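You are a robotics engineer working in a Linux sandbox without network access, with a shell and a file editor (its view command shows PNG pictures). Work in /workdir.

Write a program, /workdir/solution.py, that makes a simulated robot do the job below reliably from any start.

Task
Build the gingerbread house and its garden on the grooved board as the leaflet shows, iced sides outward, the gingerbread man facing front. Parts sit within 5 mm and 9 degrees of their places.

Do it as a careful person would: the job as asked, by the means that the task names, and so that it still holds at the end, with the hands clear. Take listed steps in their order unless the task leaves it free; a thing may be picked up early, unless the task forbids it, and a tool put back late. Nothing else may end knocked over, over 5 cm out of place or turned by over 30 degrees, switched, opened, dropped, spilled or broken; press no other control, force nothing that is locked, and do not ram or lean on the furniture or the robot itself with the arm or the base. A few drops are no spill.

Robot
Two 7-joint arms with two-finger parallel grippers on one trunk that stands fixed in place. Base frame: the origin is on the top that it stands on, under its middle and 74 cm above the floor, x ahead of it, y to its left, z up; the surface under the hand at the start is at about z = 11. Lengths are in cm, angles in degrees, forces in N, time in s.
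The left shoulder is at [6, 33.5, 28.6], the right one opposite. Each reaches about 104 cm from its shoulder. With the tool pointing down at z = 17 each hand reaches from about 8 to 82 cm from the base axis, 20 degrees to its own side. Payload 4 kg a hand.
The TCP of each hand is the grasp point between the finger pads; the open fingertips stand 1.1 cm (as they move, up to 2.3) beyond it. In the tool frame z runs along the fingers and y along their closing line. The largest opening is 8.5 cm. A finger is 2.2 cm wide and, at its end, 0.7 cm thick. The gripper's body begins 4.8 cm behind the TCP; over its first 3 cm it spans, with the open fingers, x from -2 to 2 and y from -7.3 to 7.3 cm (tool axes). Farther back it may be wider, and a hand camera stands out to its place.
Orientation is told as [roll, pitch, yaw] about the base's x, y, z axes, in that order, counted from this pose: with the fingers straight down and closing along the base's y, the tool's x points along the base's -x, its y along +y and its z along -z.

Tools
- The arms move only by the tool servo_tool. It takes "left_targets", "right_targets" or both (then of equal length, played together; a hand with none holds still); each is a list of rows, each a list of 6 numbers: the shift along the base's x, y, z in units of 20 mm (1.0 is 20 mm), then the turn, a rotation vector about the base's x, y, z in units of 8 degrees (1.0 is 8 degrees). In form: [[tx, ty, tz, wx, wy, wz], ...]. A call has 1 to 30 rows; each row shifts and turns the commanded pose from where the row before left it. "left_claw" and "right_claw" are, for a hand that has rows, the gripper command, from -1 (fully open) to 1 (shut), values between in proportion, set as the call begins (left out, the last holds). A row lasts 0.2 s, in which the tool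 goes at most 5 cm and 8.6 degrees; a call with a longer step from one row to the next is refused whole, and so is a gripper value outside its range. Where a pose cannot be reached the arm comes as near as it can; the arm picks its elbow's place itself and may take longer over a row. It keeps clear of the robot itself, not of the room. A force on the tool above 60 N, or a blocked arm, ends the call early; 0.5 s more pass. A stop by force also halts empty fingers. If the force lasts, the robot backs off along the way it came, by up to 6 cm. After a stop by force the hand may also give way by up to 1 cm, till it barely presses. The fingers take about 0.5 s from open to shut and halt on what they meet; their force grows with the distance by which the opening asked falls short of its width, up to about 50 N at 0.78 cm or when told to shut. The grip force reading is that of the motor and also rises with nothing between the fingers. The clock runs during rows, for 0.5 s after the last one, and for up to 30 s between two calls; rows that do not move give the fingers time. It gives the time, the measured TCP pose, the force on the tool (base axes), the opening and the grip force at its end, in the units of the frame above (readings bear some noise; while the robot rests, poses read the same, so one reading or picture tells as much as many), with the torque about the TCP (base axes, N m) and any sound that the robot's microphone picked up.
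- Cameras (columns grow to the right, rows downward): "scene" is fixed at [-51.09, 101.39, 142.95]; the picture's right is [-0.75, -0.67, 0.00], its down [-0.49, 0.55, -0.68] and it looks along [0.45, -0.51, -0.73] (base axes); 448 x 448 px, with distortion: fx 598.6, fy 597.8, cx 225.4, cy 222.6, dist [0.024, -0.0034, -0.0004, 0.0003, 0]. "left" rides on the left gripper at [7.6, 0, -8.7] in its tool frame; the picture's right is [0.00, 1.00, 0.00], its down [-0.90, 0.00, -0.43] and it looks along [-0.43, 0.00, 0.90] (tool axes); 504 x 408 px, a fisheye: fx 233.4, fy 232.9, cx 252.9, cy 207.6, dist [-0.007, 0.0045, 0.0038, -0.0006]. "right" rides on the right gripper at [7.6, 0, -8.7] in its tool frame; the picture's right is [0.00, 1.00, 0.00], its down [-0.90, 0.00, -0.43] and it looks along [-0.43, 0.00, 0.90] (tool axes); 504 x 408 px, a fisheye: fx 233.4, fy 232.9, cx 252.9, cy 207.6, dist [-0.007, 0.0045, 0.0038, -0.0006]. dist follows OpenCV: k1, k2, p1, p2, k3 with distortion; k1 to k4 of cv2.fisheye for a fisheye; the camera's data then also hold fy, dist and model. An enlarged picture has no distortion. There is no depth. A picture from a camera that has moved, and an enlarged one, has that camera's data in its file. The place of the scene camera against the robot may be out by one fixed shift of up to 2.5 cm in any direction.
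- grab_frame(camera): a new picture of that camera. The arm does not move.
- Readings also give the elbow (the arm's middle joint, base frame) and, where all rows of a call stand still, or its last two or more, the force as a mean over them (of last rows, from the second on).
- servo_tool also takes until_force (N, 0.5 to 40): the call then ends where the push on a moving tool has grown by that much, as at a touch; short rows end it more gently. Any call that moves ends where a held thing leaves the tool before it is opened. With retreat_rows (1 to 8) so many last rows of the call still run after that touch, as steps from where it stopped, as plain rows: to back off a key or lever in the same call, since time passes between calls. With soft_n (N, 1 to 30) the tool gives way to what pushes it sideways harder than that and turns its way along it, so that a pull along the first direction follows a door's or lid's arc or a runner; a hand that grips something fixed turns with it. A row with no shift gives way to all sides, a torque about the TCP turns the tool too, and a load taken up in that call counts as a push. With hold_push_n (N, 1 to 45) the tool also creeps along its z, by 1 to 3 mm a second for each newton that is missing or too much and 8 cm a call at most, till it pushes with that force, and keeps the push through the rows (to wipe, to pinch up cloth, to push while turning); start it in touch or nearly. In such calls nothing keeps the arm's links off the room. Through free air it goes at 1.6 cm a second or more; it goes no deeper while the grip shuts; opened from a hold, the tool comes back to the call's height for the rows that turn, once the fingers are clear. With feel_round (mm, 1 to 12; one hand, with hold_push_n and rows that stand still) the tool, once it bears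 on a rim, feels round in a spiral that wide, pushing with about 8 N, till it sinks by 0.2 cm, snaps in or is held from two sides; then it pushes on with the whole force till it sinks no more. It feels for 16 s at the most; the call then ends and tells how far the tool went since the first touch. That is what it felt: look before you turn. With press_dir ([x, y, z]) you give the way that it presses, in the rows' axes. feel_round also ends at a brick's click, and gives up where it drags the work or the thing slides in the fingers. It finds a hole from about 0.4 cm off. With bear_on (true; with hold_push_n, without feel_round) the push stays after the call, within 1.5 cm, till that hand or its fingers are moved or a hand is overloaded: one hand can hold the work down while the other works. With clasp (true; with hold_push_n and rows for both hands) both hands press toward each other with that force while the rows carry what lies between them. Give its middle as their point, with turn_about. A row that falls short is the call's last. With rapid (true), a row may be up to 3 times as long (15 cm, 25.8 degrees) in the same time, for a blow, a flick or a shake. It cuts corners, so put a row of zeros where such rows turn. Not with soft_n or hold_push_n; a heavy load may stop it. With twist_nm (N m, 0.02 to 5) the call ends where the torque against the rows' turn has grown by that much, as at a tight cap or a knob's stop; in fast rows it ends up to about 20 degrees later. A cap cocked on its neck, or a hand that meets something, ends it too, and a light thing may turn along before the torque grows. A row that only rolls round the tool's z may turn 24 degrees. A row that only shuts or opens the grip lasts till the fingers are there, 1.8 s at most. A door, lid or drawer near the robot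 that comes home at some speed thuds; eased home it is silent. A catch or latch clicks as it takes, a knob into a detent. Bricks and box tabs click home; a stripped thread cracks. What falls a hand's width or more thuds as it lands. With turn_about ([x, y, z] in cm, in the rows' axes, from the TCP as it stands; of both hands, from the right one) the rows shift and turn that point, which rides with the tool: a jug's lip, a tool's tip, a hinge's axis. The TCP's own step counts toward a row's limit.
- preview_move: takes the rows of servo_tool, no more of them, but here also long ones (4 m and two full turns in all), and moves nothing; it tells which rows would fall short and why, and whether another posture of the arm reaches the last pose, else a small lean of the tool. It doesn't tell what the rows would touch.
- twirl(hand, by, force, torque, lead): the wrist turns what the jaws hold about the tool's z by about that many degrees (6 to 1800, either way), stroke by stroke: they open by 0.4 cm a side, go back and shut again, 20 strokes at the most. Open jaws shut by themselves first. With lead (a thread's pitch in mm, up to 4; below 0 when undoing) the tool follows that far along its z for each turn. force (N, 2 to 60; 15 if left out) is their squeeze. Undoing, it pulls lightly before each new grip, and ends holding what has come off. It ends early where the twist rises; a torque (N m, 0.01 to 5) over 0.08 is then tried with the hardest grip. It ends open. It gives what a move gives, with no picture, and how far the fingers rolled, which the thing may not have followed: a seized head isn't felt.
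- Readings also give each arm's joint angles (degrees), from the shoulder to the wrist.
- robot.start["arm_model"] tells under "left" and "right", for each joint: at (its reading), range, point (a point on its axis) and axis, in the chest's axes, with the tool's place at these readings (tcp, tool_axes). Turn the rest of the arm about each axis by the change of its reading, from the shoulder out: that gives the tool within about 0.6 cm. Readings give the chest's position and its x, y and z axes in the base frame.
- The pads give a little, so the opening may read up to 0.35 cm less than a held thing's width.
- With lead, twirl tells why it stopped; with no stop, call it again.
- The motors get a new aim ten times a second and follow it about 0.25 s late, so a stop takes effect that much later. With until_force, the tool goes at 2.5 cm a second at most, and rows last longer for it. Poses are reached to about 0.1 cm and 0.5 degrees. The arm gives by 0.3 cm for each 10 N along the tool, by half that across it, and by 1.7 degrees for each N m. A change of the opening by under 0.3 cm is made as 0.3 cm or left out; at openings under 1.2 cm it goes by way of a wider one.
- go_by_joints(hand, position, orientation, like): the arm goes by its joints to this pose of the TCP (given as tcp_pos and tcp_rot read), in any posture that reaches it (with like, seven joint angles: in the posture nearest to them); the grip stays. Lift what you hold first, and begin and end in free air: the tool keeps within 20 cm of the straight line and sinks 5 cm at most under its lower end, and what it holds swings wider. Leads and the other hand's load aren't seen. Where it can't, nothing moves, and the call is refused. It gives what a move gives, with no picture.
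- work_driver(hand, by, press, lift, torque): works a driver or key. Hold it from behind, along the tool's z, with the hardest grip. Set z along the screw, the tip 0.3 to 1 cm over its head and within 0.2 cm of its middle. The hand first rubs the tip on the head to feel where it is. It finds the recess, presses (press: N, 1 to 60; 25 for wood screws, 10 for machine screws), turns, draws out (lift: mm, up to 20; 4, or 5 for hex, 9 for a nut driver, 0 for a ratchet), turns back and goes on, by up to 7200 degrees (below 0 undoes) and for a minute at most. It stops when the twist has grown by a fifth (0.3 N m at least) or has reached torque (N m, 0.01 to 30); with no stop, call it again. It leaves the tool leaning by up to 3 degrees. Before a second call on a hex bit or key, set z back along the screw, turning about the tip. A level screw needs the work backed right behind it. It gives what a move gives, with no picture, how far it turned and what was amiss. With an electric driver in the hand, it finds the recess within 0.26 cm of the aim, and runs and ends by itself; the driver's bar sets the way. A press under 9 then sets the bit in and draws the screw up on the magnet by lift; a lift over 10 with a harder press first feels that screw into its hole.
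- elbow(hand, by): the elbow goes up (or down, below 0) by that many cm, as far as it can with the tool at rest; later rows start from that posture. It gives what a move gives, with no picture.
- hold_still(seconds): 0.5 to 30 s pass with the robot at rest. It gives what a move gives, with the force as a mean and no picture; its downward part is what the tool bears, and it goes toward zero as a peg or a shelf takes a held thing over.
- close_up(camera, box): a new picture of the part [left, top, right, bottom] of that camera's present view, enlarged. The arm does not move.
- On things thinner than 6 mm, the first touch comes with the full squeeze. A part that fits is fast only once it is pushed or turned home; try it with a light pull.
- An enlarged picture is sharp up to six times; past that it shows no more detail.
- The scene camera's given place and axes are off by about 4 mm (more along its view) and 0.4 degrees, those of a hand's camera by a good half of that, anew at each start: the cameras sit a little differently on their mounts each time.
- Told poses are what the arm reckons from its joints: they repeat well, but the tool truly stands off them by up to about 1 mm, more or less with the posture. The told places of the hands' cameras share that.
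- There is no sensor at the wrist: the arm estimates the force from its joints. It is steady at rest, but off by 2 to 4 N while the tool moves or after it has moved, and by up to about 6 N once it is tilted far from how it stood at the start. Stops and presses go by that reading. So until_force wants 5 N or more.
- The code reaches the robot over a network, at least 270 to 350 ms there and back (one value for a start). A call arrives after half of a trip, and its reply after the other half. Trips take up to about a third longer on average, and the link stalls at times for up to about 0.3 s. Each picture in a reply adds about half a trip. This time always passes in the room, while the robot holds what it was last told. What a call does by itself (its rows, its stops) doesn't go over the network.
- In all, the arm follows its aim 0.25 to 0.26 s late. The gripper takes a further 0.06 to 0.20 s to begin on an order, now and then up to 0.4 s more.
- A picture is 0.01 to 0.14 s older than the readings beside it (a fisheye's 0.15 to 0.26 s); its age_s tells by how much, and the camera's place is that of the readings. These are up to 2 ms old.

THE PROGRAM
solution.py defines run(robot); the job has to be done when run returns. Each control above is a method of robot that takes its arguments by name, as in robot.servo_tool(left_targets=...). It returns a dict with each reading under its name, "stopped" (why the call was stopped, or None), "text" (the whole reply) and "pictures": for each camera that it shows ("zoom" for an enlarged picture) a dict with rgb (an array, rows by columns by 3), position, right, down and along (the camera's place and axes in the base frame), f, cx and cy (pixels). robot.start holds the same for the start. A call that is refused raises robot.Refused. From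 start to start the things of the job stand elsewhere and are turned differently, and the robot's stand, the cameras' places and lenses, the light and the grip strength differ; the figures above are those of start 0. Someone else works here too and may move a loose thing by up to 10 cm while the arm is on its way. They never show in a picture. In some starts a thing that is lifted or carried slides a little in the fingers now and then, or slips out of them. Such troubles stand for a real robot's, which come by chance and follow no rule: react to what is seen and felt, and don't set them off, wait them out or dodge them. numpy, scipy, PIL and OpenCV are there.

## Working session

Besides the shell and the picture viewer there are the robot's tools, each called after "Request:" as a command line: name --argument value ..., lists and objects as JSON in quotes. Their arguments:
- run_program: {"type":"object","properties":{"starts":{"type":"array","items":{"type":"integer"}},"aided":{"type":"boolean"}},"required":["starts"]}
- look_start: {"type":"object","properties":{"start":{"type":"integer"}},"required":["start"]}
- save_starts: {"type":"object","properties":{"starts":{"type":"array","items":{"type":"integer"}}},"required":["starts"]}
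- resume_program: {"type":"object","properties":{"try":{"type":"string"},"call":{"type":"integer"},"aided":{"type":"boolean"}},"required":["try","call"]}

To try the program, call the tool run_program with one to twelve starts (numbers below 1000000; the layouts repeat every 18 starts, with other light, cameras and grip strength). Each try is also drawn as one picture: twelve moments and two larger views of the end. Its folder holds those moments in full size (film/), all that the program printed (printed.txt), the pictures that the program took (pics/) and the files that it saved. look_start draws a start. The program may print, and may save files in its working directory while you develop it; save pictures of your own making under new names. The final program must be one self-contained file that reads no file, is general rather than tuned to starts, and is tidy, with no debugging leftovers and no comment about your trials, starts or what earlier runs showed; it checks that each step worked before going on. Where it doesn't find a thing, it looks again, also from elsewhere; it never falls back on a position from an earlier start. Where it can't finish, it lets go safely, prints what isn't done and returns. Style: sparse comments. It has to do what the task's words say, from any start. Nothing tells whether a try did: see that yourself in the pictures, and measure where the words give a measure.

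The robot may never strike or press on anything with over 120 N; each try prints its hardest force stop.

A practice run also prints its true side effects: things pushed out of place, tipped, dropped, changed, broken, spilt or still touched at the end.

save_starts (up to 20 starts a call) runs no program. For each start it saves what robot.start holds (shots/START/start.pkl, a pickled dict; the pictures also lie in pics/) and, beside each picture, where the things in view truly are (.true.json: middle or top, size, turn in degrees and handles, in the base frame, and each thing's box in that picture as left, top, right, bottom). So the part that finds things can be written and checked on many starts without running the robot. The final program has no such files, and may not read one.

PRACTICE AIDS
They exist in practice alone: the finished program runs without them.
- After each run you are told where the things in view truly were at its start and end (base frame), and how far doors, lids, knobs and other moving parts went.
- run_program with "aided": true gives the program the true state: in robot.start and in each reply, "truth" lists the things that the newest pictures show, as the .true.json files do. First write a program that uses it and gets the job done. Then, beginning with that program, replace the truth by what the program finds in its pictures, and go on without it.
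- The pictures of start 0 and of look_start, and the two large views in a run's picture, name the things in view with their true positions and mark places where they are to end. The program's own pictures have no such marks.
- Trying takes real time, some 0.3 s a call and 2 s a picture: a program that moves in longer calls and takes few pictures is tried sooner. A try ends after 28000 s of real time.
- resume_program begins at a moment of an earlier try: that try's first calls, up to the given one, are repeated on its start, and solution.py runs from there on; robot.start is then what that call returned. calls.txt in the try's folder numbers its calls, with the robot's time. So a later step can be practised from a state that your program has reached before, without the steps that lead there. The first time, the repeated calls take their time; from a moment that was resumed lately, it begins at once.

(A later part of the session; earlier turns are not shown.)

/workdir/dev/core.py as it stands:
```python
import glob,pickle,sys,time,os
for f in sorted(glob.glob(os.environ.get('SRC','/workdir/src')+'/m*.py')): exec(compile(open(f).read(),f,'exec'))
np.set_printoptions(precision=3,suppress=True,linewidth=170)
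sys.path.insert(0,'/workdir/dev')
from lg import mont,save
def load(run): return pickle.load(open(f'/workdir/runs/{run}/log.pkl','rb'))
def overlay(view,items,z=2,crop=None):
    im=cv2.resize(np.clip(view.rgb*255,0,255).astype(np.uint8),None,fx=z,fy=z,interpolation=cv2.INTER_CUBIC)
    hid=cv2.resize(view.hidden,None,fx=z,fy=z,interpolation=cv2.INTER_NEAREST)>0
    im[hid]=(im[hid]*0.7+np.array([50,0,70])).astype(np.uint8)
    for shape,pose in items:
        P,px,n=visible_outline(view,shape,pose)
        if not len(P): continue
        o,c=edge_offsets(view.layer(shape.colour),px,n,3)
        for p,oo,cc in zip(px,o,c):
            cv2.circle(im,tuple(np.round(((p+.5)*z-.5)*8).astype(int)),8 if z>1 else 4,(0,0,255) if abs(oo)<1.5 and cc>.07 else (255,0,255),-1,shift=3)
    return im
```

Request:
run_program --starts '[90,91,92,93,94,95,96,97,98,99,100,101]'

```text
start 90: the program ran to its end; ended at 768 s after 465 calls; force stops 0; side effects: none; picture: runs/027_start90/film.png
truly, at the start (base frame, cm): grooved board middle [37.9, 1.7, 0.9], turned -91.0 degrees; doorway gable middle [43.5, 28.5, 6.7], turned -90.0 degrees; plain gable middle [43.5, -26.5, 6.7], turned -90.0 degrees; biscuit door middle [38.5, 21.7, 3.1], turned -90.0 degrees; gingerbread man middle [38.5, -20.3, 3.9], turned -90.0 degrees; window wall middle [38.5, 31.7, 4.1], turned -90.0 degrees; lower tree half middle [33.5, 23.9, 4.3], turned -90.0 degrees; upper tree half middle [33.5, 33.1, 4.4], turned -90.0 degrees; biscuit fence middle [28.5, 32.5, 2.5], turned -90.0 degrees; candy post middle [15.1, 23.5, 3.2], turned -112.0 degrees; window wall middle [38.5, -29.7, 4.1], turned -90.0 degrees; lower tree half middle [33.5, -21.9, 4.3], turned -90.0 degrees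; upper tree half middle [33.5, -31.1, 4.4], turned -90.0 degrees; biscuit fence middle [28.5, -30.5, 2.5], turned -90.0 degrees; candy post middle [17.4, 8.3, 3.2], turned 29.0 degrees; roof panel middle [36.2, 48.7, 1.3], turned -36.0 degrees
truly, at the end (base frame, cm): grooved board middle [37.9, 1.7, 0.9], turned -91.0 degrees; doorway gable middle [36.7, 1.7, 6.9], turned -91.0 degrees; plain gable middle [48.0, 1.5, 6.9], turned 89.0 degrees; biscuit door middle [34.5, 4.0, 3.3], turned 179.0 degrees; gingerbread man middle [31.8, -2.4, 4.1], turned -91.0 degrees; window wall middle [42.5, 6.7, 4.3], turned 179.0 degrees; lower tree half middle [33.3, 12.4, 4.5], turned -91.0 degrees; upper tree half middle [33.3, 12.4, 5.8], turned 179.0 degrees; biscuit fence middle [27.2, 10.4, 2.7], turned -91.0 degrees; candy post middle [27.0, -0.8, 3.8], turned -142.0 degrees; window wall middle [42.4, -3.5, 4.3], turned -1.0 degrees; lower tree half middle [32.9, -8.8, 4.5], turned -91.0 degrees; upper tree half middle [32.9, -8.8, 5.8], turned 179.0 degrees; biscuit fence middle [27.0, -6.6, 2.7], turned -91.0 degrees; candy post middle [27.2, 4.6, 3.8], turned 28.0 degrees; roof panel middle [42.3, 5.9, 11.2], turned -91.0 degrees
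The house and its garden are built.

start 91: the program ran to its end; ended at 755 s after 454 calls; force stops 0; side effects: none; picture: runs/027_start91/film.png
truly, at the start (base frame, cm): grooved board middle [33.5, 22.0, 0.9], turned -92.0 degrees; doorway gable middle [43.5, 48.5, 6.7], turned -90.0 degrees; plain gable middle [43.5, -6.5, 6.7], turned -90.0 degrees; biscuit door middle [38.5, 41.7, 3.1], turned -90.0 degrees; gingerbread man middle [38.5, -0.3, 3.9], turned -90.0 degrees; window wall middle [38.5, 51.7, 4.1], turned -90.0 degrees; lower tree half middle [33.5, 43.9, 4.3], turned -90.0 degrees; upper tree half middle [33.5, 53.1, 4.4], turned -90.0 degrees; biscuit fence middle [28.5, 52.5, 2.5], turned -90.0 degrees; candy post middle [38.5, 60.3, 3.2], turned 134.0 degrees; window wall middle [38.5, -9.7, 4.1], turned -90.0 degrees; lower tree half middle [33.5, -1.9, 4.3], turned -90.0 degrees; upper tree half middle [33.5, -11.1, 4.4], turned -90.0 degrees; biscuit fence middle [28.5, -10.5, 2.5], turned -90.0 degrees; candy post middle [54.4, -4.5, 3.2], turned 85.0 degrees; roof panel middle [14.7, 65.8, 1.3], turned -90.0 degrees
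truly, at the end (base frame, cm): grooved board middle [33.5, 22.0, 0.9], turned -92.0 degrees; doorway gable middle [32.3, 22.1, 6.9], turned -92.0 degrees; plain gable middle [43.7, 21.7, 6.9], turned 88.0 degrees; biscuit door middle [30.1, 24.4, 3.3], turned 179.0 degrees; gingerbread man middle [27.4, 18.0, 4.1], turned -92.0 degrees; lower tree half middle [28.9, 32.8, 4.5], turned -92.0 degrees; upper tree half middle [28.9, 32.8, 5.8], turned 178.0 degrees; biscuit fence middle [22.9, 30.9, 2.7], turned -92.0 degrees; candy post middle [22.7, 25.0, 3.8], turned 42.0 degrees; window wall middle [37.9, 16.8, 4.3], turned -2.0 degrees; lower tree half middle [28.4, 11.6, 4.5], turned -92.0 degrees; upper tree half middle [28.4, 11.6, 5.8], turned 178.0 degrees; biscuit fence middle [22.4, 13.8, 2.7], turned -92.0 degrees; candy post middle [22.6, 19.6, 3.8], turned 52.0 degrees; roof panel middle [38.0, 26.2, 11.2], turned -92.0 degrees; roof panel middle [37.9, 17.6, 11.2], turned -92.0 degrees
The house and its garden are built.

start 92: the program ran to its end; ended at 742 s after 454 calls; force stops 0; side effects: none; picture: runs/027_start92/film.png
truly, at the start (base frame, cm): grooved board middle [30.0, 8.5, 0.9], turned -88.0 degrees; doorway gable middle [38.5, 38.5, 6.7], turned -90.0 degrees; plain gable middle [38.5, -16.5, 6.7], turned -90.0 degrees; biscuit door middle [33.5, 31.7, 3.1], turned -90.0 degrees; gingerbread man middle [33.5, -10.3, 3.9], turned -90.0 degrees; window wall middle [33.5, 41.7, 4.1], turned -90.0 degrees; lower tree half middle [28.5, 33.9, 4.3], turned -90.0 degrees; upper tree half middle [28.5, 43.1, 4.4], turned -90.0 degrees; biscuit fence middle [23.5, 42.5, 2.5], turned -90.0 degrees; candy post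 middle [15.9, 28.8, 3.2], turned -32.0 degrees; window wall middle [33.5, -19.7, 4.1], turned -90.0 degrees; lower tree half middle [28.5, -11.9, 4.3], turned -90.0 degrees; upper tree half middle [28.5, -21.1, 4.4], turned -90.0 degrees; biscuit fence middle [23.5, -20.5, 2.5], turned -90.0 degrees; candy post middle [51.8, -10.8, 3.2], turned -47.0 degrees; roof panel middle [17.9, 59.1, 1.3], turned 146.0 degrees
truly, at the end (base frame, cm): grooved board middle [30.0, 8.5, 0.9], turned -88.0 degrees; doorway gable middle [28.9, 8.5, 6.9], turned -88.0 degrees; plain gable middle [40.2, 8.8, 6.9], turned 92.0 degrees; biscuit door middle [26.5, 10.7, 3.3], turned -178.0 degrees; gingerbread man middle [24.1, 4.1, 4.1], turned -88.0 degrees; window wall middle [34.5, 13.8, 4.3], turned -179.0 degrees; lower tree half middle [24.9, 19.0, 4.5], turned -88.0 degrees; upper tree half middle [24.9, 19.0, 5.8], turned -179.0 degrees; biscuit fence middle [19.0, 16.8, 2.7], turned 92.0 degrees; candy post middle [19.1, 11.0, 3.8], turned -121.0 degrees; window wall middle [34.7, 3.5, 4.3], turned 2.0 degrees; lower tree half middle [25.5, -2.2, 4.5], turned -88.0 degrees; upper tree half middle [25.6, -2.2, 5.8], turned -178.0 degrees; biscuit fence middle [19.4, -0.3, 2.7], turned -88.0 degrees; candy post middle [19.3, 5.6, 3.8], turned -75.0 degrees; roof panel middle [34.3, 12.9, 11.2], turned 92.0 degrees
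The house and its garden are built.

start 93: the program ran to its end; ended at 795 s after 459 calls; force stops 0; side effects: none; picture: runs/027_start93/film.png
truly, at the start (base frame, cm): grooved board middle [33.6, 9.2, 0.9], turned -88.0 degrees; doorway gable middle [43.5, 38.5, 6.7], turned -90.0 degrees; plain gable middle [43.5, -16.5, 6.7], turned -90.0 degrees; biscuit door middle [38.5, 31.7, 3.1], turned -90.0 degrees; gingerbread man middle [38.5, -10.3, 3.9], turned -90.0 degrees; window wall middle [38.5, 41.7, 4.1], turned -90.0 degrees; lower tree half middle [33.5, 33.9, 4.3], turned -90.0 degrees; upper tree half middle [33.5, 43.1, 4.4], turned -90.0 degrees; biscuit fence middle [28.5, 42.5, 2.5], turned -90.0 degrees; candy post middle [45.9, 28.2, 3.2], turned -32.0 degrees; window wall middle [38.5, -19.7, 4.1], turned -90.0 degrees; lower tree half middle [33.5, -11.9, 4.3], turned -90.0 degrees; upper tree half middle [33.5, -21.1, 4.4], turned -90.0 degrees; biscuit fence middle [28.5, -20.5, 2.5], turned -90.0 degrees; candy post middle [55.7, -16.7, 3.2], turned -8.0 degrees; roof panel middle [33.7, 59.6, 1.3], turned 75.0 degrees
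truly, at the end (base frame, cm): grooved board middle [33.6, 9.2, 0.9], turned -88.0 degrees; doorway gable middle [32.4, 9.1, 6.9], turned -88.0 degrees; plain gable middle [43.7, 9.5, 6.9], turned 92.0 degrees; biscuit door middle [30.0, 11.3, 3.3], turned -178.0 degrees; gingerbread man middle [27.7, 4.8, 4.1], turned -88.0 degrees; window wall middle [37.9, 14.4, 4.3], turned -178.0 degrees; lower tree half middle [28.4, 19.6, 4.5], turned -88.0 degrees; upper tree half middle [28.4, 19.5, 5.8], turned -178.0 degrees; biscuit fence middle [22.5, 17.3, 2.7], turned 92.0 degrees; candy post middle [22.6, 11.5, 3.8], turned -88.0 degrees; window wall middle [38.3, 4.2, 4.3], turned 2.0 degrees; lower tree half middle [29.1, -1.6, 4.5], turned -88.0 degrees; upper tree half middle [29.1, -1.5, 5.8], turned -178.0 degrees; biscuit fence middle [23.0, 0.3, 2.7], turned -88.0 degrees; candy post middle [22.8, 6.1, 3.8], turned 54.0 degrees; roof panel middle [38.0, 13.6, 11.2], turned 92.0 degrees
The house and its garden are built.

start 94: the program ran to its end; ended at 847 s after 486 calls; force stops 0; side effects: none; picture: runs/027_start94/film.png
truly, at the start (base frame, cm): grooved board middle [33.6, 13.5, 0.9], turned -90.0 degrees; doorway gable middle [43.5, 38.5, 6.7], turned -90.0 degrees; plain gable middle [43.5, -16.5, 6.7], turned -90.0 degrees; biscuit door middle [38.5, 31.7, 3.1], turned -90.0 degrees; gingerbread man middle [38.5, -10.3, 3.9], turned -90.0 degrees; window wall middle [38.5, 41.7, 4.1], turned -90.0 degrees; lower tree half middle [33.5, 33.9, 4.3], turned -90.0 degrees; upper tree half middle [33.5, 43.1, 4.4], turned -90.0 degrees; biscuit fence middle [28.5, 42.5, 2.5], turned -90.0 degrees; candy post middle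 [15.6, 46.3, 3.2], turned -4.0 degrees; window wall middle [38.5, -19.7, 4.1], turned -90.0 degrees; lower tree half middle [33.5, -11.9, 4.3], turned -90.0 degrees; upper tree half middle [33.5, -21.1, 4.4], turned -90.0 degrees; biscuit fence middle [28.5, -20.5, 2.5], turned -90.0 degrees; candy post middle [31.3, -6.1, 3.2], turned -27.0 degrees; roof panel middle [36.0, 61.4, 1.3], turned -15.0 degrees
truly, at the end (base frame, cm): grooved board middle [33.6, 13.5, 0.9], turned -90.0 degrees; doorway gable middle [32.4, 13.5, 6.9], turned -90.0 degrees; plain gable middle [43.8, 13.5, 6.9], turned 90.0 degrees; biscuit door middle [30.2, 15.6, 3.3], turned -180.0 degrees; gingerbread man middle [27.6, 9.2, 4.1], turned -90.0 degrees; window wall middle [38.1, 18.6, 4.3], turned -180.0 degrees; lower tree half middle [28.7, 24.0, 4.5], turned -90.0 degrees; upper tree half middle [28.8, 24.1, 5.8], turned -180.0 degrees; biscuit fence middle [22.7, 21.9, 2.7], turned 90.0 degrees; candy post middle [22.8, 16.1, 3.8], turned 176.0 degrees; window wall middle [38.2, 8.4, 4.3], turned 0.0 degrees; lower tree half middle [28.9, 2.8, 4.5], turned -90.0 degrees; upper tree half middle [28.8, 2.8, 5.8], turned 180.0 degrees; biscuit fence middle [22.9, 4.9, 2.7], turned -90.0 degrees; candy post middle [22.9, 10.7, 3.8], turned -27.0 degrees; roof panel middle [38.0, 17.8, 11.2], turned -90.0 degrees
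The house and its garden are built.

start 95: the program ran to its end; ended at 757 s after 453 calls; force stops 0; side effects: none; picture: runs/027_start95/film.png
truly, at the start (base frame, cm): grooved board middle [32.6, 12.4, 0.9], turned -85.0 degrees; doorway gable middle [43.5, 38.5, 6.7], turned -90.0 degrees; plain gable middle [43.5, -16.5, 6.7], turned -90.0 degrees; biscuit door middle [38.5, 31.7, 3.1], turned -90.0 degrees; gingerbread man middle [38.5, -10.3, 3.9], turned -90.0 degrees; window wall middle [38.5, 41.7, 4.1], turned -90.0 degrees; lower tree half middle [33.5, 33.9, 4.3], turned -90.0 degrees; upper tree half middle [33.5, 43.1, 4.4], turned -90.0 degrees; biscuit fence middle [28.5, 42.5, 2.5], turned -90.0 degrees; candy post middle [42.4, 48.9, 3.2], turned -118.0 degrees; window wall middle [38.5, -19.7, 4.1], turned -90.0 degrees; lower tree half middle [33.5, -11.9, 4.3], turned -90.0 degrees; upper tree half middle [33.5, -21.1, 4.4], turned -90.0 degrees; biscuit fence middle [28.5, -20.5, 2.5], turned -90.0 degrees; candy post middle [14.5, -14.1, 3.2], turned -88.0 degrees; roof panel middle [39.2, 61.2, 1.3], turned 44.0 degrees
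truly, at the end (base frame, cm): grooved board middle [32.6, 12.4, 0.9], turned -85.0 degrees; doorway gable middle [31.5, 12.2, 6.9], turned -84.0 degrees; plain gable middle [42.7, 13.3, 6.9], turned 96.0 degrees; biscuit door middle [29.0, 14.2, 3.3], turned -174.0 degrees; gingerbread man middle [27.0, 7.6, 4.1], turned -85.0 degrees; window wall middle [36.6, 17.9, 4.3], turned -174.0 degrees; lower tree half middle [26.8, 22.4, 4.5], turned -84.0 degrees; upper tree half middle [26.8, 22.4, 5.8], turned -174.0 degrees; biscuit fence middle [21.1, 19.8, 2.7], turned 95.0 degrees; candy post middle [21.6, 14.0, 3.8], turned 156.0 degrees; window wall middle [37.7, 7.7, 4.3], turned 6.0 degrees; lower tree half middle [28.8, 1.4, 4.5], turned -85.0 degrees; upper tree half middle [28.8, 1.4, 5.8], turned -175.0 degrees; biscuit fence middle [22.6, 2.8, 2.7], turned -84.0 degrees; candy post middle [22.1, 8.7, 3.8], turned -111.0 degrees; roof panel middle [36.7, 17.1, 11.2], turned -84.0 degrees
The house and its garden are built.

start 96: the program ran to its end; ended at 880 s after 500 calls; force stops 0; side effects: none; picture: runs/027_start96/film.png
truly, at the start (base frame, cm): grooved board middle [25.0, -0.6, 0.9], turned -90.0 degrees; doorway gable middle [33.5, 28.5, 6.7], turned -90.0 degrees; plain gable middle [33.5, -26.5, 6.7], turned -90.0 degrees; biscuit door middle [28.5, 21.7, 3.1], turned -90.0 degrees; gingerbread man middle [28.5, -20.3, 3.9], turned -90.0 degrees; window wall middle [28.5, 31.7, 4.1], turned -90.0 degrees; lower tree half middle [23.5, 23.9, 4.3], turned -90.0 degrees; upper tree half middle [23.5, 33.1, 4.4], turned -90.0 degrees; biscuit fence middle [18.5, 32.5, 2.5], turned -90.0 degrees; candy post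 middle [37.3, 24.1, 3.2], turned 34.0 degrees; window wall middle [28.5, -29.7, 4.1], turned -90.0 degrees; lower tree half middle [23.5, -21.9, 4.3], turned -90.0 degrees; upper tree half middle [23.5, -31.1, 4.4], turned -90.0 degrees; biscuit fence middle [18.5, -30.5, 2.5], turned -90.0 degrees; candy post middle [55.6, -36.1, 3.2], turned 45.0 degrees; roof panel middle [11.2, 47.3, 1.3], turned -120.0 degrees
truly, at the end (base frame, cm): grooved board middle [25.0, -0.6, 0.9], turned -90.0 degrees; doorway gable middle [23.9, -0.6, 6.9], turned -90.0 degrees; plain gable middle [35.2, -0.5, 6.9], turned 90.0 degrees; biscuit door middle [21.6, 1.6, 3.3], turned -180.0 degrees; gingerbread man middle [19.0, -4.8, 4.1], turned -89.0 degrees; window wall middle [29.6, 4.6, 4.3], turned -180.0 degrees; lower tree half middle [20.2, 10.1, 4.5], turned -90.0 degrees; upper tree half middle [20.3, -11.1, 5.8], turned 0.0 degrees; biscuit fence middle [14.2, -9.1, 2.7], turned 90.0 degrees; candy post middle [14.2, 2.1, 3.8], turned -26.0 degrees; window wall middle [29.6, -5.7, 4.3], turned 0.0 degrees; lower tree half middle [20.2, -11.2, 4.5], turned -90.0 degrees; upper tree half middle [20.2, 10.0, 5.8], turned -179.0 degrees; biscuit fence middle [14.2, 8.0, 2.7], turned 90.0 degrees; candy post middle [14.2, -3.3, 3.8], turned 135.0 degrees; roof panel middle [29.6, 3.7, 11.2], turned 90.0 degrees
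The house and its garden are built.

start 97: the program ran to its end; ended at 1047 s after 569 calls; force stops 0; side effects: none; picture: runs/027_start97/film.png
truly, at the start (base frame, cm): grooved board middle [21.3, -6.1, 0.9], turned -89.0 degrees; doorway gable middle [28.5, 23.5, 6.7], turned -90.0 degrees; plain gable middle [28.5, -31.5, 6.7], turned -90.0 degrees; biscuit door middle [23.5, 16.7, 3.1], turned -90.0 degrees; gingerbread man middle [23.5, -25.3, 3.9], turned -90.0 degrees; window wall middle [23.5, 26.7, 4.1], turned -90.0 degrees; lower tree half middle [18.5, 18.9, 4.3], turned -90.0 degrees; upper tree half middle [18.5, 28.1, 4.4], turned -90.0 degrees; biscuit fence middle [13.5, 27.5, 2.5], turned -90.0 degrees; candy post middle [2.9, 7.4, 3.2], turned -44.0 degrees; window wall middle [23.5, -34.7, 4.1], turned -90.0 degrees; lower tree half middle [18.5, -26.9, 4.3], turned -90.0 degrees; upper tree half middle [18.5, -36.1, 4.4], turned -90.0 degrees; biscuit fence middle [13.5, -35.5, 2.5], turned -90.0 degrees; candy post middle [34.3, -25.0, 3.2], turned 109.0 degrees; roof panel middle [32.8, 43.2, 1.3], turned 102.0 degrees
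truly, at the end (base frame, cm): grooved board middle [21.3, -6.1, 0.9], turned -89.0 degrees; doorway gable middle [20.1, -6.2, 6.9], turned -88.0 degrees; plain gable middle [31.4, -5.9, 6.9], turned 91.0 degrees; biscuit door middle [17.8, -4.0, 3.3], turned -179.0 degrees; gingerbread man middle [15.4, -10.4, 4.1], turned -89.0 degrees; window wall middle [26.0, -11.1, 4.3], turned 1.0 degrees; lower tree half middle [16.2, 4.4, 4.5], turned -89.0 degrees; upper tree half middle [16.2, 4.3, 5.8], turned -179.0 degrees; biscuit fence middle [10.3, 2.2, 2.7], turned 91.0 degrees; candy post middle [10.4, -3.7, 3.8], turned 168.0 degrees; lower tree half middle [16.7, -16.8, 4.5], turned -89.0 degrees; upper tree half middle [16.7, -16.8, 5.8], turned -178.0 degrees; biscuit fence middle [10.6, -14.9, 2.7], turned -89.0 degrees; candy post middle [10.5, -9.1, 3.8], turned 171.0 degrees; roof panel middle [25.8, -10.3, 11.2], turned -88.0 degrees; roof panel middle [25.6, -1.7, 11.2], turned 92.0 degrees
The house and its garden are built.

start 98: the program ran to its end; ended at 762 s after 455 calls; force stops 0; side effects: none; picture: runs/027_start98/film.png
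truly, at the start (base frame, cm): grooved board middle [33.7, 8.8, 0.9], turned -90.0 degrees; doorway gable middle [43.5, 38.5, 6.7], turned -90.0 degrees; plain gable middle [43.5, -16.5, 6.7], turned -90.0 degrees; biscuit door middle [38.5, 31.7, 3.1], turned -90.0 degrees; gingerbread man middle [38.5, -10.3, 3.9], turned -90.0 degrees; window wall middle [38.5, 41.7, 4.1], turned -90.0 degrees; lower tree half middle [33.5, 33.9, 4.3], turned -90.0 degrees; upper tree half middle [33.5, 43.1, 4.4], turned -90.0 degrees; biscuit fence middle [28.5, 42.5, 2.5], turned -90.0 degrees; candy post middle [15.5, 39.8, 3.2], turned 168.0 degrees; window wall middle [38.5, -19.7, 4.1], turned -90.0 degrees; lower tree half middle [33.5, -11.9, 4.3], turned -90.0 degrees; upper tree half middle [33.5, -21.1, 4.4], turned -90.0 degrees; biscuit fence middle [28.5, -20.5, 2.5], turned -90.0 degrees; candy post middle [21.4, -9.0, 3.2], turned 32.0 degrees; roof panel middle [27.4, 60.8, 1.3], turned -65.0 degrees
truly, at the end (base frame, cm): grooved board middle [33.7, 8.8, 0.9], turned -90.0 degrees; doorway gable middle [32.5, 8.8, 6.9], turned -90.0 degrees; plain gable middle [43.8, 8.8, 6.9], turned 90.0 degrees; biscuit door middle [30.2, 11.0, 3.3], turned -179.0 degrees; gingerbread man middle [27.7, 4.5, 4.1], turned -89.0 degrees; window wall middle [38.2, 14.0, 4.3], turned -180.0 degrees; lower tree half middle [28.8, 19.4, 4.5], turned -89.0 degrees; upper tree half middle [28.8, 19.4, 5.8], turned -180.0 degrees; biscuit fence middle [22.8, 17.3, 2.7], turned 90.0 degrees; candy post middle [22.9, 11.4, 3.8], turned 17.0 degrees; window wall middle [38.2, 3.7, 4.3], turned 0.0 degrees; lower tree half middle [28.9, -1.8, 4.5], turned -90.0 degrees; upper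 tree half middle [29.0, -1.8, 5.8], turned -179.0 degrees; biscuit fence middle [22.9, 0.2, 2.7], turned -89.0 degrees; candy post middle [22.9, 6.1, 3.8], turned 33.0 degrees; roof panel middle [38.1, 13.1, 11.2], turned -90.0 degrees
The house and its garden are built.

start 99: the program ran to its end; ended at 760 s after 457 calls; force stops 0; side effects: none; picture: runs/027_start99/film.png
truly, at the start (base frame, cm): grooved board middle [37.5, 11.2, 0.9], turned -94.0 degrees; doorway gable middle [43.5, 38.5, 6.7], turned -90.0 degrees; plain gable middle [43.5, -16.5, 6.7], turned -90.0 degrees; biscuit door middle [38.5, 31.7, 3.1], turned -90.0 degrees; gingerbread man middle [38.5, -10.3, 3.9], turned -90.0 degrees; window wall middle [38.5, 41.7, 4.1], turned -90.0 degrees; lower tree half middle [33.5, 33.9, 4.3], turned -90.0 degrees; upper tree half middle [33.5, 43.1, 4.4], turned -90.0 degrees; biscuit fence middle [28.5, 42.5, 2.5], turned -90.0 degrees; candy post middle [53.0, 41.1, 3.2], turned 45.0 degrees; window wall middle [38.5, -19.7, 4.1], turned -90.0 degrees; lower tree half middle [33.5, -11.9, 4.3], turned -90.0 degrees; upper tree half middle [33.5, -21.1, 4.4], turned -90.0 degrees; biscuit fence middle [28.5, -20.5, 2.5], turned -90.0 degrees; candy post middle [47.3, -7.2, 3.2], turned 42.0 degrees; roof panel middle [14.4, 48.8, 1.3], turned 145.0 degrees
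truly, at the end (base frame, cm): grooved board middle [37.5, 11.2, 0.9], turned -94.0 degrees; doorway gable middle [36.3, 11.2, 6.9], turned -94.0 degrees; plain gable middle [47.6, 10.5, 6.9], turned 86.0 degrees; biscuit door middle [34.2, 13.7, 3.3], turned 176.0 degrees; gingerbread man middle [31.2, 7.4, 4.1], turned -94.0 degrees; window wall middle [42.4, 16.0, 4.3], turned 176.0 degrees; lower tree half middle [33.4, 22.1, 4.5], turned -94.0 degrees; upper tree half middle [33.4, 22.1, 5.8], turned 176.0 degrees; biscuit fence middle [27.2, 20.4, 2.7], turned 86.0 degrees; candy post middle [26.9, 14.6, 3.8], turned -19.0 degrees; window wall middle [41.7, 5.7, 4.3], turned -4.0 degrees; lower tree half middle [32.0, 0.9, 4.5], turned -94.0 degrees; upper tree half middle [31.9, 0.9, 5.8], turned 176.0 degrees; biscuit fence middle [26.1, 3.4, 2.7], turned -94.0 degrees; candy post middle [26.6, 9.2, 3.8], turned 67.0 degrees; roof panel middle [42.2, 15.1, 11.2], turned 86.0 degrees
The house and its garden are built.

start 100: the program ran to its end; ended at 764 s after 462 calls; force stops 0; side effects: none; picture: runs/027_start100/film.png
truly, at the start (base frame, cm): grooved board middle [32.7, 0.8, 0.9], turned -95.0 degrees; doorway gable middle [38.5, 28.5, 6.7], turned -90.0 degrees; plain gable middle [38.5, -26.5, 6.7], turned -90.0 degrees; biscuit door middle [33.5, 21.7, 3.1], turned -90.0 degrees; gingerbread man middle [33.5, -20.3, 3.9], turned -90.0 degrees; window wall middle [33.5, 31.7, 4.1], turned -90.0 degrees; lower tree half middle [28.5, 23.9, 4.3], turned -90.0 degrees; upper tree half middle [28.5, 33.1, 4.4], turned -90.0 degrees; biscuit fence middle [23.5, 32.5, 2.5], turned -90.0 degrees; candy post middle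 [42.3, 21.9, 3.2], turned -157.0 degrees; window wall middle [33.5, -29.7, 4.1], turned -90.0 degrees; lower tree half middle [28.5, -21.9, 4.3], turned -90.0 degrees; upper tree half middle [28.5, -31.1, 4.4], turned -90.0 degrees; biscuit fence middle [23.5, -30.5, 2.5], turned -90.0 degrees; candy post middle [11.8, -13.0, 3.2], turned -120.0 degrees; roof panel middle [33.4, 47.0, 1.3], turned -111.0 degrees
truly, at the end (base frame, cm): grooved board middle [32.7, 0.8, 0.9], turned -95.0 degrees; doorway gable middle [31.5, 0.8, 6.9], turned -95.0 degrees; plain gable middle [42.8, -0.1, 6.9], turned 85.0 degrees; biscuit door middle [29.4, 3.3, 3.3], turned 175.0 degrees; gingerbread man middle [26.3, -2.9, 4.1], turned -95.0 degrees; window wall middle [37.7, 5.5, 4.3], turned 175.0 degrees; lower tree half middle [28.8, 11.8, 4.5], turned -95.0 degrees; upper tree half middle [28.7, 11.8, 5.8], turned 175.0 degrees; biscuit fence middle [22.6, 10.2, 2.7], turned -95.0 degrees; candy post middle [22.1, 4.4, 3.8], turned 168.0 degrees; lower tree half middle [27.0, -9.4, 4.5], turned -95.0 degrees; upper tree half middle [27.0, -9.4, 5.8], turned 175.0 degrees; biscuit fence middle [21.2, -6.8, 2.7], turned -95.0 degrees; candy post middle [21.7, -1.0, 3.8], turned -126.0 degrees; roof panel middle [37.5, 4.7, 11.2], turned -95.0 degrees; roof panel middle [36.6, -3.9, 11.2], turned 85.0 degrees
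The house and its garden are built.

start 101: the program ran to its end; ended at 779 s after 459 calls; force stops 0; side effects: none; picture: runs/027_start101/film.png
truly, at the start (base frame, cm): grooved board middle [37.4, 6.7, 0.9], turned -97.0 degrees; doorway gable middle [43.5, 33.5, 6.7], turned -90.0 degrees; plain gable middle [43.5, -21.5, 6.7], turned -90.0 degrees; biscuit door middle [38.5, 26.7, 3.1], turned -90.0 degrees; gingerbread man middle [38.5, -15.3, 3.9], turned -90.0 degrees; window wall middle [38.5, 36.7, 4.1], turned -90.0 degrees; lower tree half middle [33.5, 28.9, 4.3], turned -90.0 degrees; upper tree half middle [33.5, 38.1, 4.4], turned -90.0 degrees; biscuit fence middle [28.5, 37.5, 2.5], turned -90.0 degrees; candy post middle [50.5, 37.4, 3.2], turned 50.0 degrees; window wall middle [38.5, -24.7, 4.1], turned -90.0 degrees; lower tree half middle [33.5, -16.9, 4.3], turned -90.0 degrees; upper tree half middle [33.5, -26.1, 4.4], turned -90.0 degrees; biscuit fence middle [28.5, -25.5, 2.5], turned -90.0 degrees; candy post middle [43.1, -34.5, 3.2], turned 72.0 degrees; roof panel middle [21.0, 53.2, 1.3], turned 104.0 degrees
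truly, at the end (base frame, cm): grooved board middle [37.4, 6.7, 0.9], turned -97.0 degrees; doorway gable middle [36.2, 6.8, 6.9], turned -97.0 degrees; plain gable middle [47.5, 5.4, 6.9], turned 83.0 degrees; biscuit door middle [34.3, 9.2, 3.3], turned 173.0 degrees; gingerbread man middle [31.0, 3.2, 4.1], turned -97.0 degrees; window wall middle [42.6, 11.2, 4.3], turned 173.0 degrees; lower tree half middle [33.9, 17.8, 4.5], turned -97.0 degrees; upper tree half middle [33.9, 17.8, 5.8], turned 174.0 degrees; biscuit fence middle [27.7, 16.4, 2.7], turned 83.0 degrees; candy post middle [27.0, 10.6, 3.8], turned 13.0 degrees; window wall middle [41.4, 1.0, 4.3], turned -7.0 degrees; lower tree half middle [31.4, -3.3, 4.5], turned -96.0 degrees; upper tree half middle [31.4, -3.3, 5.8], turned 174.0 degrees; biscuit fence middle [25.7, -0.6, 2.7], turned -97.0 degrees; candy post middle [26.4, 5.2, 3.8], turned 125.0 degrees; roof panel middle [42.3, 10.4, 11.2], turned 83.0 degrees
The house and its garden are built.
```

```bash
cd /workdir; ls runs/027_start90 runs/027_start90/film; ls runs/027_start90/pics | tail -8; cat runs/027_start9*/printed.txt | sort | uniq -c; tail -5 runs/027_start90/calls.txt | cut -c1-200; cat dev/s9.py
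```

```text
runs/027_start90:
calls.txt
film
film.png
pics
printed.txt
solution.py

runs/027_start90/film:
00_0s.png
01_48s.png
02_71s.png
03_105s.png
04_134s.png
05_193s.png
06_244s.png
07_338s.png
08_421s.png
09_578s.png
10_680s.png
11_768s.png
505_left.json
505_left.png
506_zoom.json
506_zoom.png
509_zoom.json
509_zoom.png
510_zoom.json
510_zoom.png
     10 The house and its garden are built.
461 758.0 s servo_tool
462 759.7 s servo_tool
463 762.2 s go_by_joints
464 763.6 s servo_tool
465 767.8 s go_by_joints
# last known truth of each built part against its nominal place
from core import *
NOM={'plain gable':[(0,10.14,6.875)],'doorway gable':[(0,-1.14,6.875)],'window wall':[(s*5.15,4.5,4.31) for s in(-1,1)],'biscuit door':[(-2.2,-3.39,3.25)],
'gingerbread man':[(4.2,-6,4.1)],'lower tree half':[(s*10.6,-4.8,4.5) for s in(-1,1)],'upper tree half':[(s*10.6,-4.8,5.85) for s in(-1,1)],
'biscuit fence':[(s*8.5,-10.8,2.7) for s in(-1,1)],'candy post':[(s*2.7,-10.8,3.75) for s in(-1,1)],'roof panel':[(s*4.3,4.5,11.2) for s in(-1,1)],'chimney':[(0,7.5,14.85)]}
allr={}
for run in sorted(os.listdir('runs')):
    if run[:3] not in sys.argv[1:]: continue
    d=load(run); board=None; last={}
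    for n,k,r in d['log']:
        for t in r.get('truth') or []:
            if t['name']=='grooved board': board=shift(*t['centre'][:2])@turn('z',t['yaw'])
        for t in r.get('truth') or []:
            key=next((q for q in NOM if q in t['name']),None)
            if key and board is not None:
                B=shift(*board[:2,3])@turn('z',heading(d['snaps'][0]['board']))
                p=carry(inverse(B),t['centre'])
                for j,nom in enumerate(NOM[key]):
                    if np.linalg.norm(p-nom)<1.2: last[key,j]=(p-nom,t['tilt'])
    for k,v in last.items(): allr.setdefault(k,[]).append((run,*v))
for k,v in sorted(allr.items()):
    a=np.array([x[1] for x in v]); print(k,len(v),'mean',a.mean(0).round(2),'sd',a.std(0).round(2),'max',np.linalg.norm(a,axis=1).max().round(2),' '.join(f"{r[:3]}_{r[9:]}:{np.round(p,2)}t{t}" for r,p,t in v if np.linalg.norm(p)>0.27))
```

View /workdir/runs/027_start97/film.png

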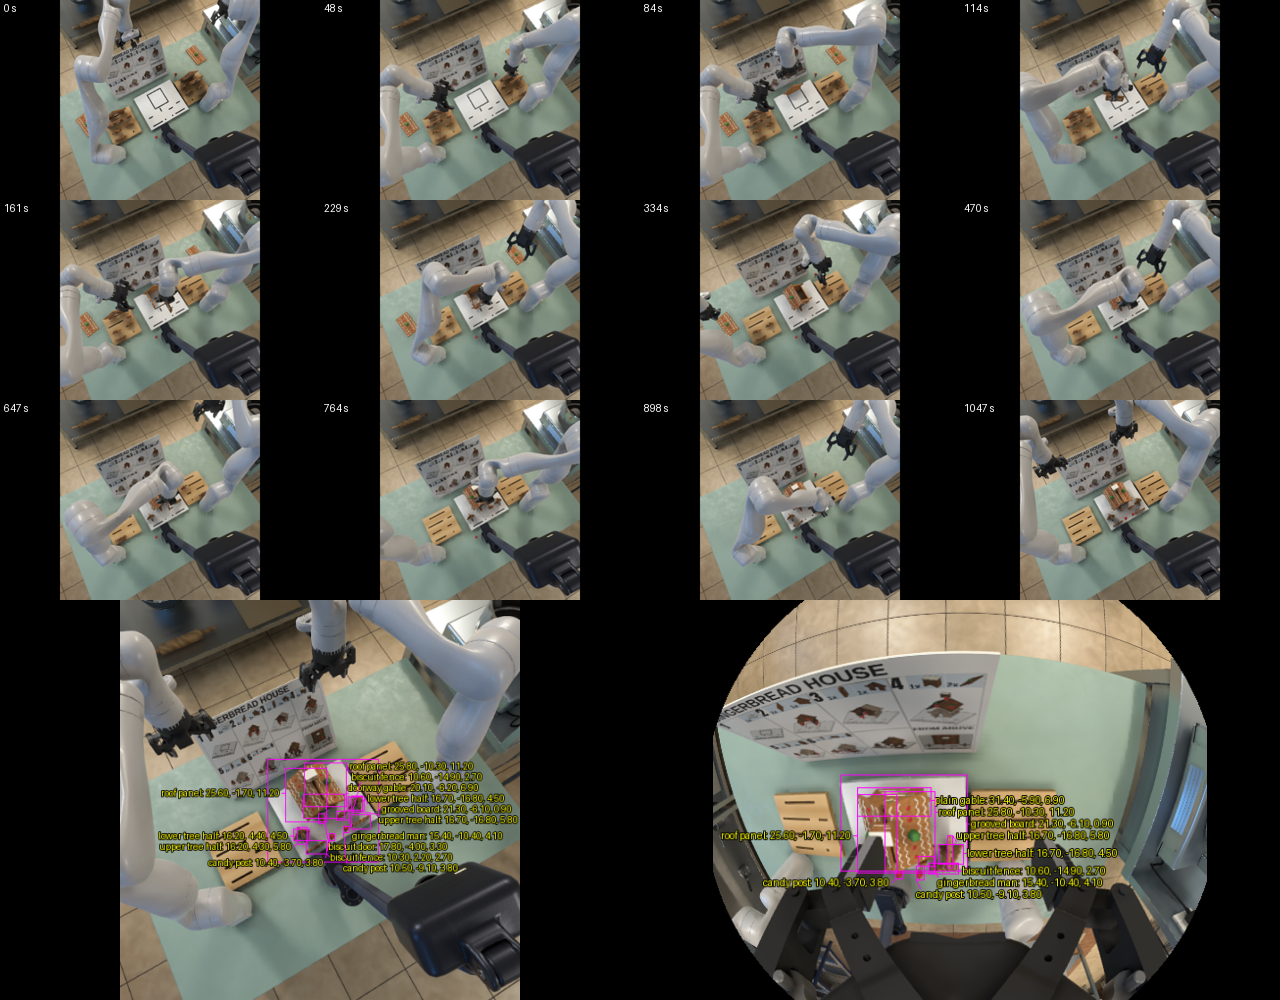

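```bash
cd /workdir; cat > dev/e027.txt <<'EOF'
90: board 37.9 1.7 0.9 -91; dg 36.7 1.7 6.9 -91; pg 48.0 1.5 6.9 89; door 34.5 4.0 3.3 179; man 31.8 -2.4 4.1 -91; wall 42.5 6.7 4.3 179; lt 33.3 12.4 4.5 -91; ut 33.3 12.4 5.8 179; fence 27.2 10.4 2.7 -91; post 27.0 -0.8 3.8 0; wall 42.4 -3.5 4.3 -1; lt 32.9 -8.8 4.5 -91; ut 32.9 -8.8 5.8 179; fence 27.0 -6.6 2.7 -91; post 27.2 4.6 3.8 0; roof 42.3 5.9 11.2 -91
91: board 33.5 22.0 0.9 -92; dg 32.3 22.1 6.9 -92; pg 43.7 21.7 6.9 88; door 30.1 24.4 3.3 179; man 27.4 18.0 4.1 -92; lt 28.9 32.8 4.5 -92; ut 28.9 32.8 5.8 178; fence 22.9 30.9 2.7 -92; post 22.7 25.0 3.8 0; wall 37.9 16.8 4.3 -2; lt 28.4 11.6 4.5 -92; ut 28.4 11.6 5.8 178; fence 22.4 13.8 2.7 -92; post 22.6 19.6 3.8 0; roof 38.0 26.2 11.2 -92; roof 37.9 17.6 11.2 -92
92: board 30.0 8.5 0.9 -88; dg 28.9 8.5 6.9 -88; pg 40.2 8.8 6.9 92; door 26.5 10.7 3.3 -178; man 24.1 4.1 4.1 -88; wall 34.5 13.8 4.3 -179; lt 24.9 19.0 4.5 -88; ut 24.9 19.0 5.8 -179; fence 19.0 16.8 2.7 92; post 19.1 11.0 3.8 0; wall 34.7 3.5 4.3 2; lt 25.5 -2.2 4.5 -88; ut 25.6 -2.2 5.8 -178; fence 19.4 -0.3 2.7 -88; post 19.3 5.6 3.8 0; roof 34.3 12.9 11.2 92
93: board 33.6 9.2 0.9 -88; dg 32.4 9.1 6.9 -88; pg 43.7 9.5 6.9 92; door 30.0 11.3 3.3 -178; man 27.7 4.8 4.1 -88; wall 37.9 14.4 4.3 -178; lt 28.4 19.6 4.5 -88; ut 28.4 19.5 5.8 -178; fence 22.5 17.3 2.7 92; post 22.6 11.5 3.8 0; wall 38.3 4.2 4.3 2; lt 29.1 -1.6 4.5 -88; ut 29.1 -1.5 5.8 -178; fence 23.0 0.3 2.7 -88; post 22.8 6.1 3.8 0; roof 38.0 13.6 11.2 92
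94: board 33.6 13.5 0.9 -90; dg 32.4 13.5 6.9 -90; pg 43.8 13.5 6.9 90; door 30.2 15.6 3.3 -180; man 27.6 9.2 4.1 -90; wall 38.1 18.6 4.3 -180; lt 28.7 24.0 4.5 -90; ut 28.8 24.1 5.8 -180; fence 22.7 21.9 2.7 90; post 22.8 16.1 3.8 0; wall 38.2 8.4 4.3 0; lt 28.9 2.8 4.5 -90; ut 28.8 2.8 5.8 180; fence 22.9 4.9 2.7 -90; post 22.9 10.7 3.8 0; roof 38.0 17.8 11.2 -90
95: board 32.6 12.4 0.9 -84.6; dg 31.5 12.2 6.9 -84; pg 42.7 13.3 6.9 96; door 29.0 14.2 3.3 -174; man 27.0 7.6 4.1 -85; wall 36.6 17.9 4.3 -174; lt 26.8 22.4 4.5 -84; ut 26.8 22.4 5.8 -174; fence 21.1 19.8 2.7 95; post 21.6 14.0 3.8 0; wall 37.7 7.7 4.3 6; lt 28.8 1.4 4.5 -85; ut 28.8 1.4 5.8 -175; fence 22.6 2.8 2.7 -84; post 22.1 8.7 3.8 0; roof 36.7 17.1 11.2 -84
96: board 25.0 -0.6 0.9 -90; dg 23.9 -0.6 6.9 -90; pg 35.2 -0.5 6.9 90; door 21.6 1.6 3.3 -180; man 19.0 -4.8 4.1 -89; wall 29.6 4.6 4.3 -180; lt 20.2 10.1 4.5 -90; ut 20.3 -11.1 5.8 0; fence 14.2 -9.1 2.7 90; post 14.2 2.1 3.8 0; wall 29.6 -5.7 4.3 0; lt 20.2 -11.2 4.5 -90; ut 20.2 10.0 5.8 -179; fence 14.2 8.0 2.7 90; post 14.2 -3.3 3.8 0; roof 29.6 3.7 11.2 90
97: board 21.3 -6.1 0.9 -89; dg 20.1 -6.2 6.9 -88; pg 31.4 -5.9 6.9 91; door 17.8 -4.0 3.3 -179; man 15.4 -10.4 4.1 -89; wall 26.0 -11.1 4.3 1; lt 16.2 4.4 4.5 -89; ut 16.2 4.3 5.8 -179; fence 10.3 2.2 2.7 91; post 10.4 -3.7 3.8 0; lt 16.7 -16.8 4.5 -89; ut 16.7 -16.8 5.8 -178; fence 10.6 -14.9 2.7 -89; post 10.5 -9.1 3.8 0; roof 25.8 -10.3 11.2 -88; roof 25.6 -1.7 11.2 92
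98: board 33.7 8.8 0.9 -90; dg 32.5 8.8 6.9 -90; pg 43.8 8.8 6.9 90; door 30.2 11.0 3.3 -179; man 27.7 4.5 4.1 -89; wall 38.2 14.0 4.3 -180; lt 28.8 19.4 4.5 -89; ut 28.8 19.4 5.8 -180; fence 22.8 17.3 2.7 90; post 22.9 11.4 3.8 0; wall 38.2 3.7 4.3 0; lt 28.9 -1.8 4.5 -90; ut 29.0 -1.8 5.8 -179; fence 22.9 0.2 2.7 -89; post 22.9 6.1 3.8 0; roof 38.1 13.1 11.2 -90
99: board 37.5 11.2 0.9 -94; dg 36.3 11.2 6.9 -94; pg 47.6 10.5 6.9 86; door 34.2 13.7 3.3 176; man 31.2 7.4 4.1 -94; wall 42.4 16.0 4.3 176; lt 33.4 22.1 4.5 -94; ut 33.4 22.1 5.8 176; fence 27.2 20.4 2.7 86; post 26.9 14.6 3.8 0; wall 41.7 5.7 4.3 -4; lt 32.0 0.9 4.5 -94; ut 31.9 0.9 5.8 176; fence 26.1 3.4 2.7 -94; post 26.6 9.2 3.8 0; roof 42.2 15.1 11.2 86
100: board 32.7 0.8 0.9 -95; dg 31.5 0.8 6.9 -95; pg 42.8 -0.1 6.9 85; door 29.4 3.3 3.3 175; man 26.3 -2.9 4.1 -95; wall 37.7 5.5 4.3 175; lt 28.8 11.8 4.5 -95; ut 28.7 11.8 5.8 175; fence 22.6 10.2 2.7 -95; post 22.1 4.4 3.8 0; lt 27.0 -9.4 4.5 -95; ut 27.0 -9.4 5.8 175; fence 21.2 -6.8 2.7 -95; post 21.7 -1.0 3.8 0; roof 37.5 4.7 11.2 -95; roof 36.6 -3.9 11.2 85
101: board 37.4 6.7 0.9 -97; dg 36.2 6.8 6.9 -97; pg 47.5 5.4 6.9 83; door 34.3 9.2 3.3 173; man 31.0 3.2 4.1 -97; wall 42.6 11.2 4.3 173; lt 33.9 17.8 4.5 -97; ut 33.9 17.8 5.8 174; fence 27.7 16.4 2.7 83; post 27.0 10.6 3.8 0; wall 41.4 1.0 4.3 -7; lt 31.4 -3.3 4.5 -96; ut 31.4 -3.3 5.8 174; fence 25.7 -0.6 2.7 -97; post 26.4 5.2 3.8 0; roof 42.3 10.4 11.2 83
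EOF
cat > dev/ends.py <<'EOF'
import sys, numpy as np
NOM={'pg':([(0,10.14,6.875,180)],360),'dg':([(0,-1.14,6.875,0)],360),'wall':([(s*5.15,4.5,4.31,s*90) for s in(-1,1)],360),'door':([(-2.2,-3.39,3.25,90)],180),
'man':([(4.2,-6,4.1,0)],360),'lt':([(s*10.6,-4.8,4.5,0) for s in(-1,1)],180),'ut':([(s*10.6,-4.8,5.85,90) for s in(-1,1)],180),
'fence':([(s*8.5,-10.8,2.7,0) for s in(-1,1)],180),'post':([(s*2.7,-10.8,3.75,0) for s in(-1,1)],1e-6),'roof':([(s*4.3,4.5,11.2,0) for s in(-1,1)],180),'chim':([(0,7.5,14.85,0)],180)}
for line in open(sys.argv[1]):
    n,rest=line.split(':'); items=[(w[0],np.array(w[1:],float)) for w in map(str.split,rest.split(';'))]
    b=items[0][1]; a=np.radians(b[3]); R=np.array([[np.cos(a),np.sin(a)],[-np.sin(a),np.cos(a)]]); out=[]
    for k,v in items[1:]:
        p=np.r_[R@(v[:2]-b[:2]),v[2]]; noms,per=NOM[k]; q=min(noms,key=lambda q:np.linalg.norm(p-q[:3]))
        out.append((np.linalg.norm(p-q[:3]),abs((v[3]-b[3]-q[3]+per/2)%per-per/2),k))
    print(n,len(out),'worst %.2f cm (%s)'%(max(out)[0],max(out)[2]),'worst turn %.0f'%max(o[1] for o in out))
EOF
python3 dev/ends.py dev/e027.txt
cat > dev/lastz.py <<'EOF'
import sys, glob, cv2, numpy as np
rows=[]
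for r in sys.argv[2:]:
    fs=sorted(glob.glob(f'/workdir/runs/{r}/pics/*_zoom.png'))[-2:]
    ims=[cv2.resize(cv2.imread(f),(400,400),interpolation=cv2.INTER_AREA) for f in fs]
    cv2.putText(ims[0],r[4:],(4,18),0,0.6,(0,0,255),2); rows.append(np.hstack(ims))
while len(rows)%2: rows.append(np.zeros_like(rows[0]))
cv2.imwrite(sys.argv[1],np.vstack([np.hstack(rows[i:i+2]) for i in range(0,len(rows),2)]))
EOF
python3 dev/lastz.py dev/a.png 027_start9{0,1,2,3,4,5}; python3 dev/lastz.py dev/b.png 027_start{96,97,98,99,100,101}
```

```text
90 15 worst 0.18 cm (roof) worst turn 0
91 15 worst 0.18 cm (ut) worst turn 1
92 15 worst 0.20 cm (fence) worst turn 1
93 15 worst 0.15 cm (door) worst turn 0
94 15 worst 0.15 cm (post) worst turn 0
95 15 worst 0.14 cm (wall) worst turn 1
96 15 worst 0.15 cm (ut) worst turn 1
97 15 worst 0.17 cm (ut) worst turn 1
98 15 worst 0.12 cm (door) worst turn 1
99 15 worst 0.12 cm (fence) worst turn 0
100 15 worst 0.21 cm (roof) worst turn 0
101 15 worst 0.19 cm (fence) worst turn 1
```

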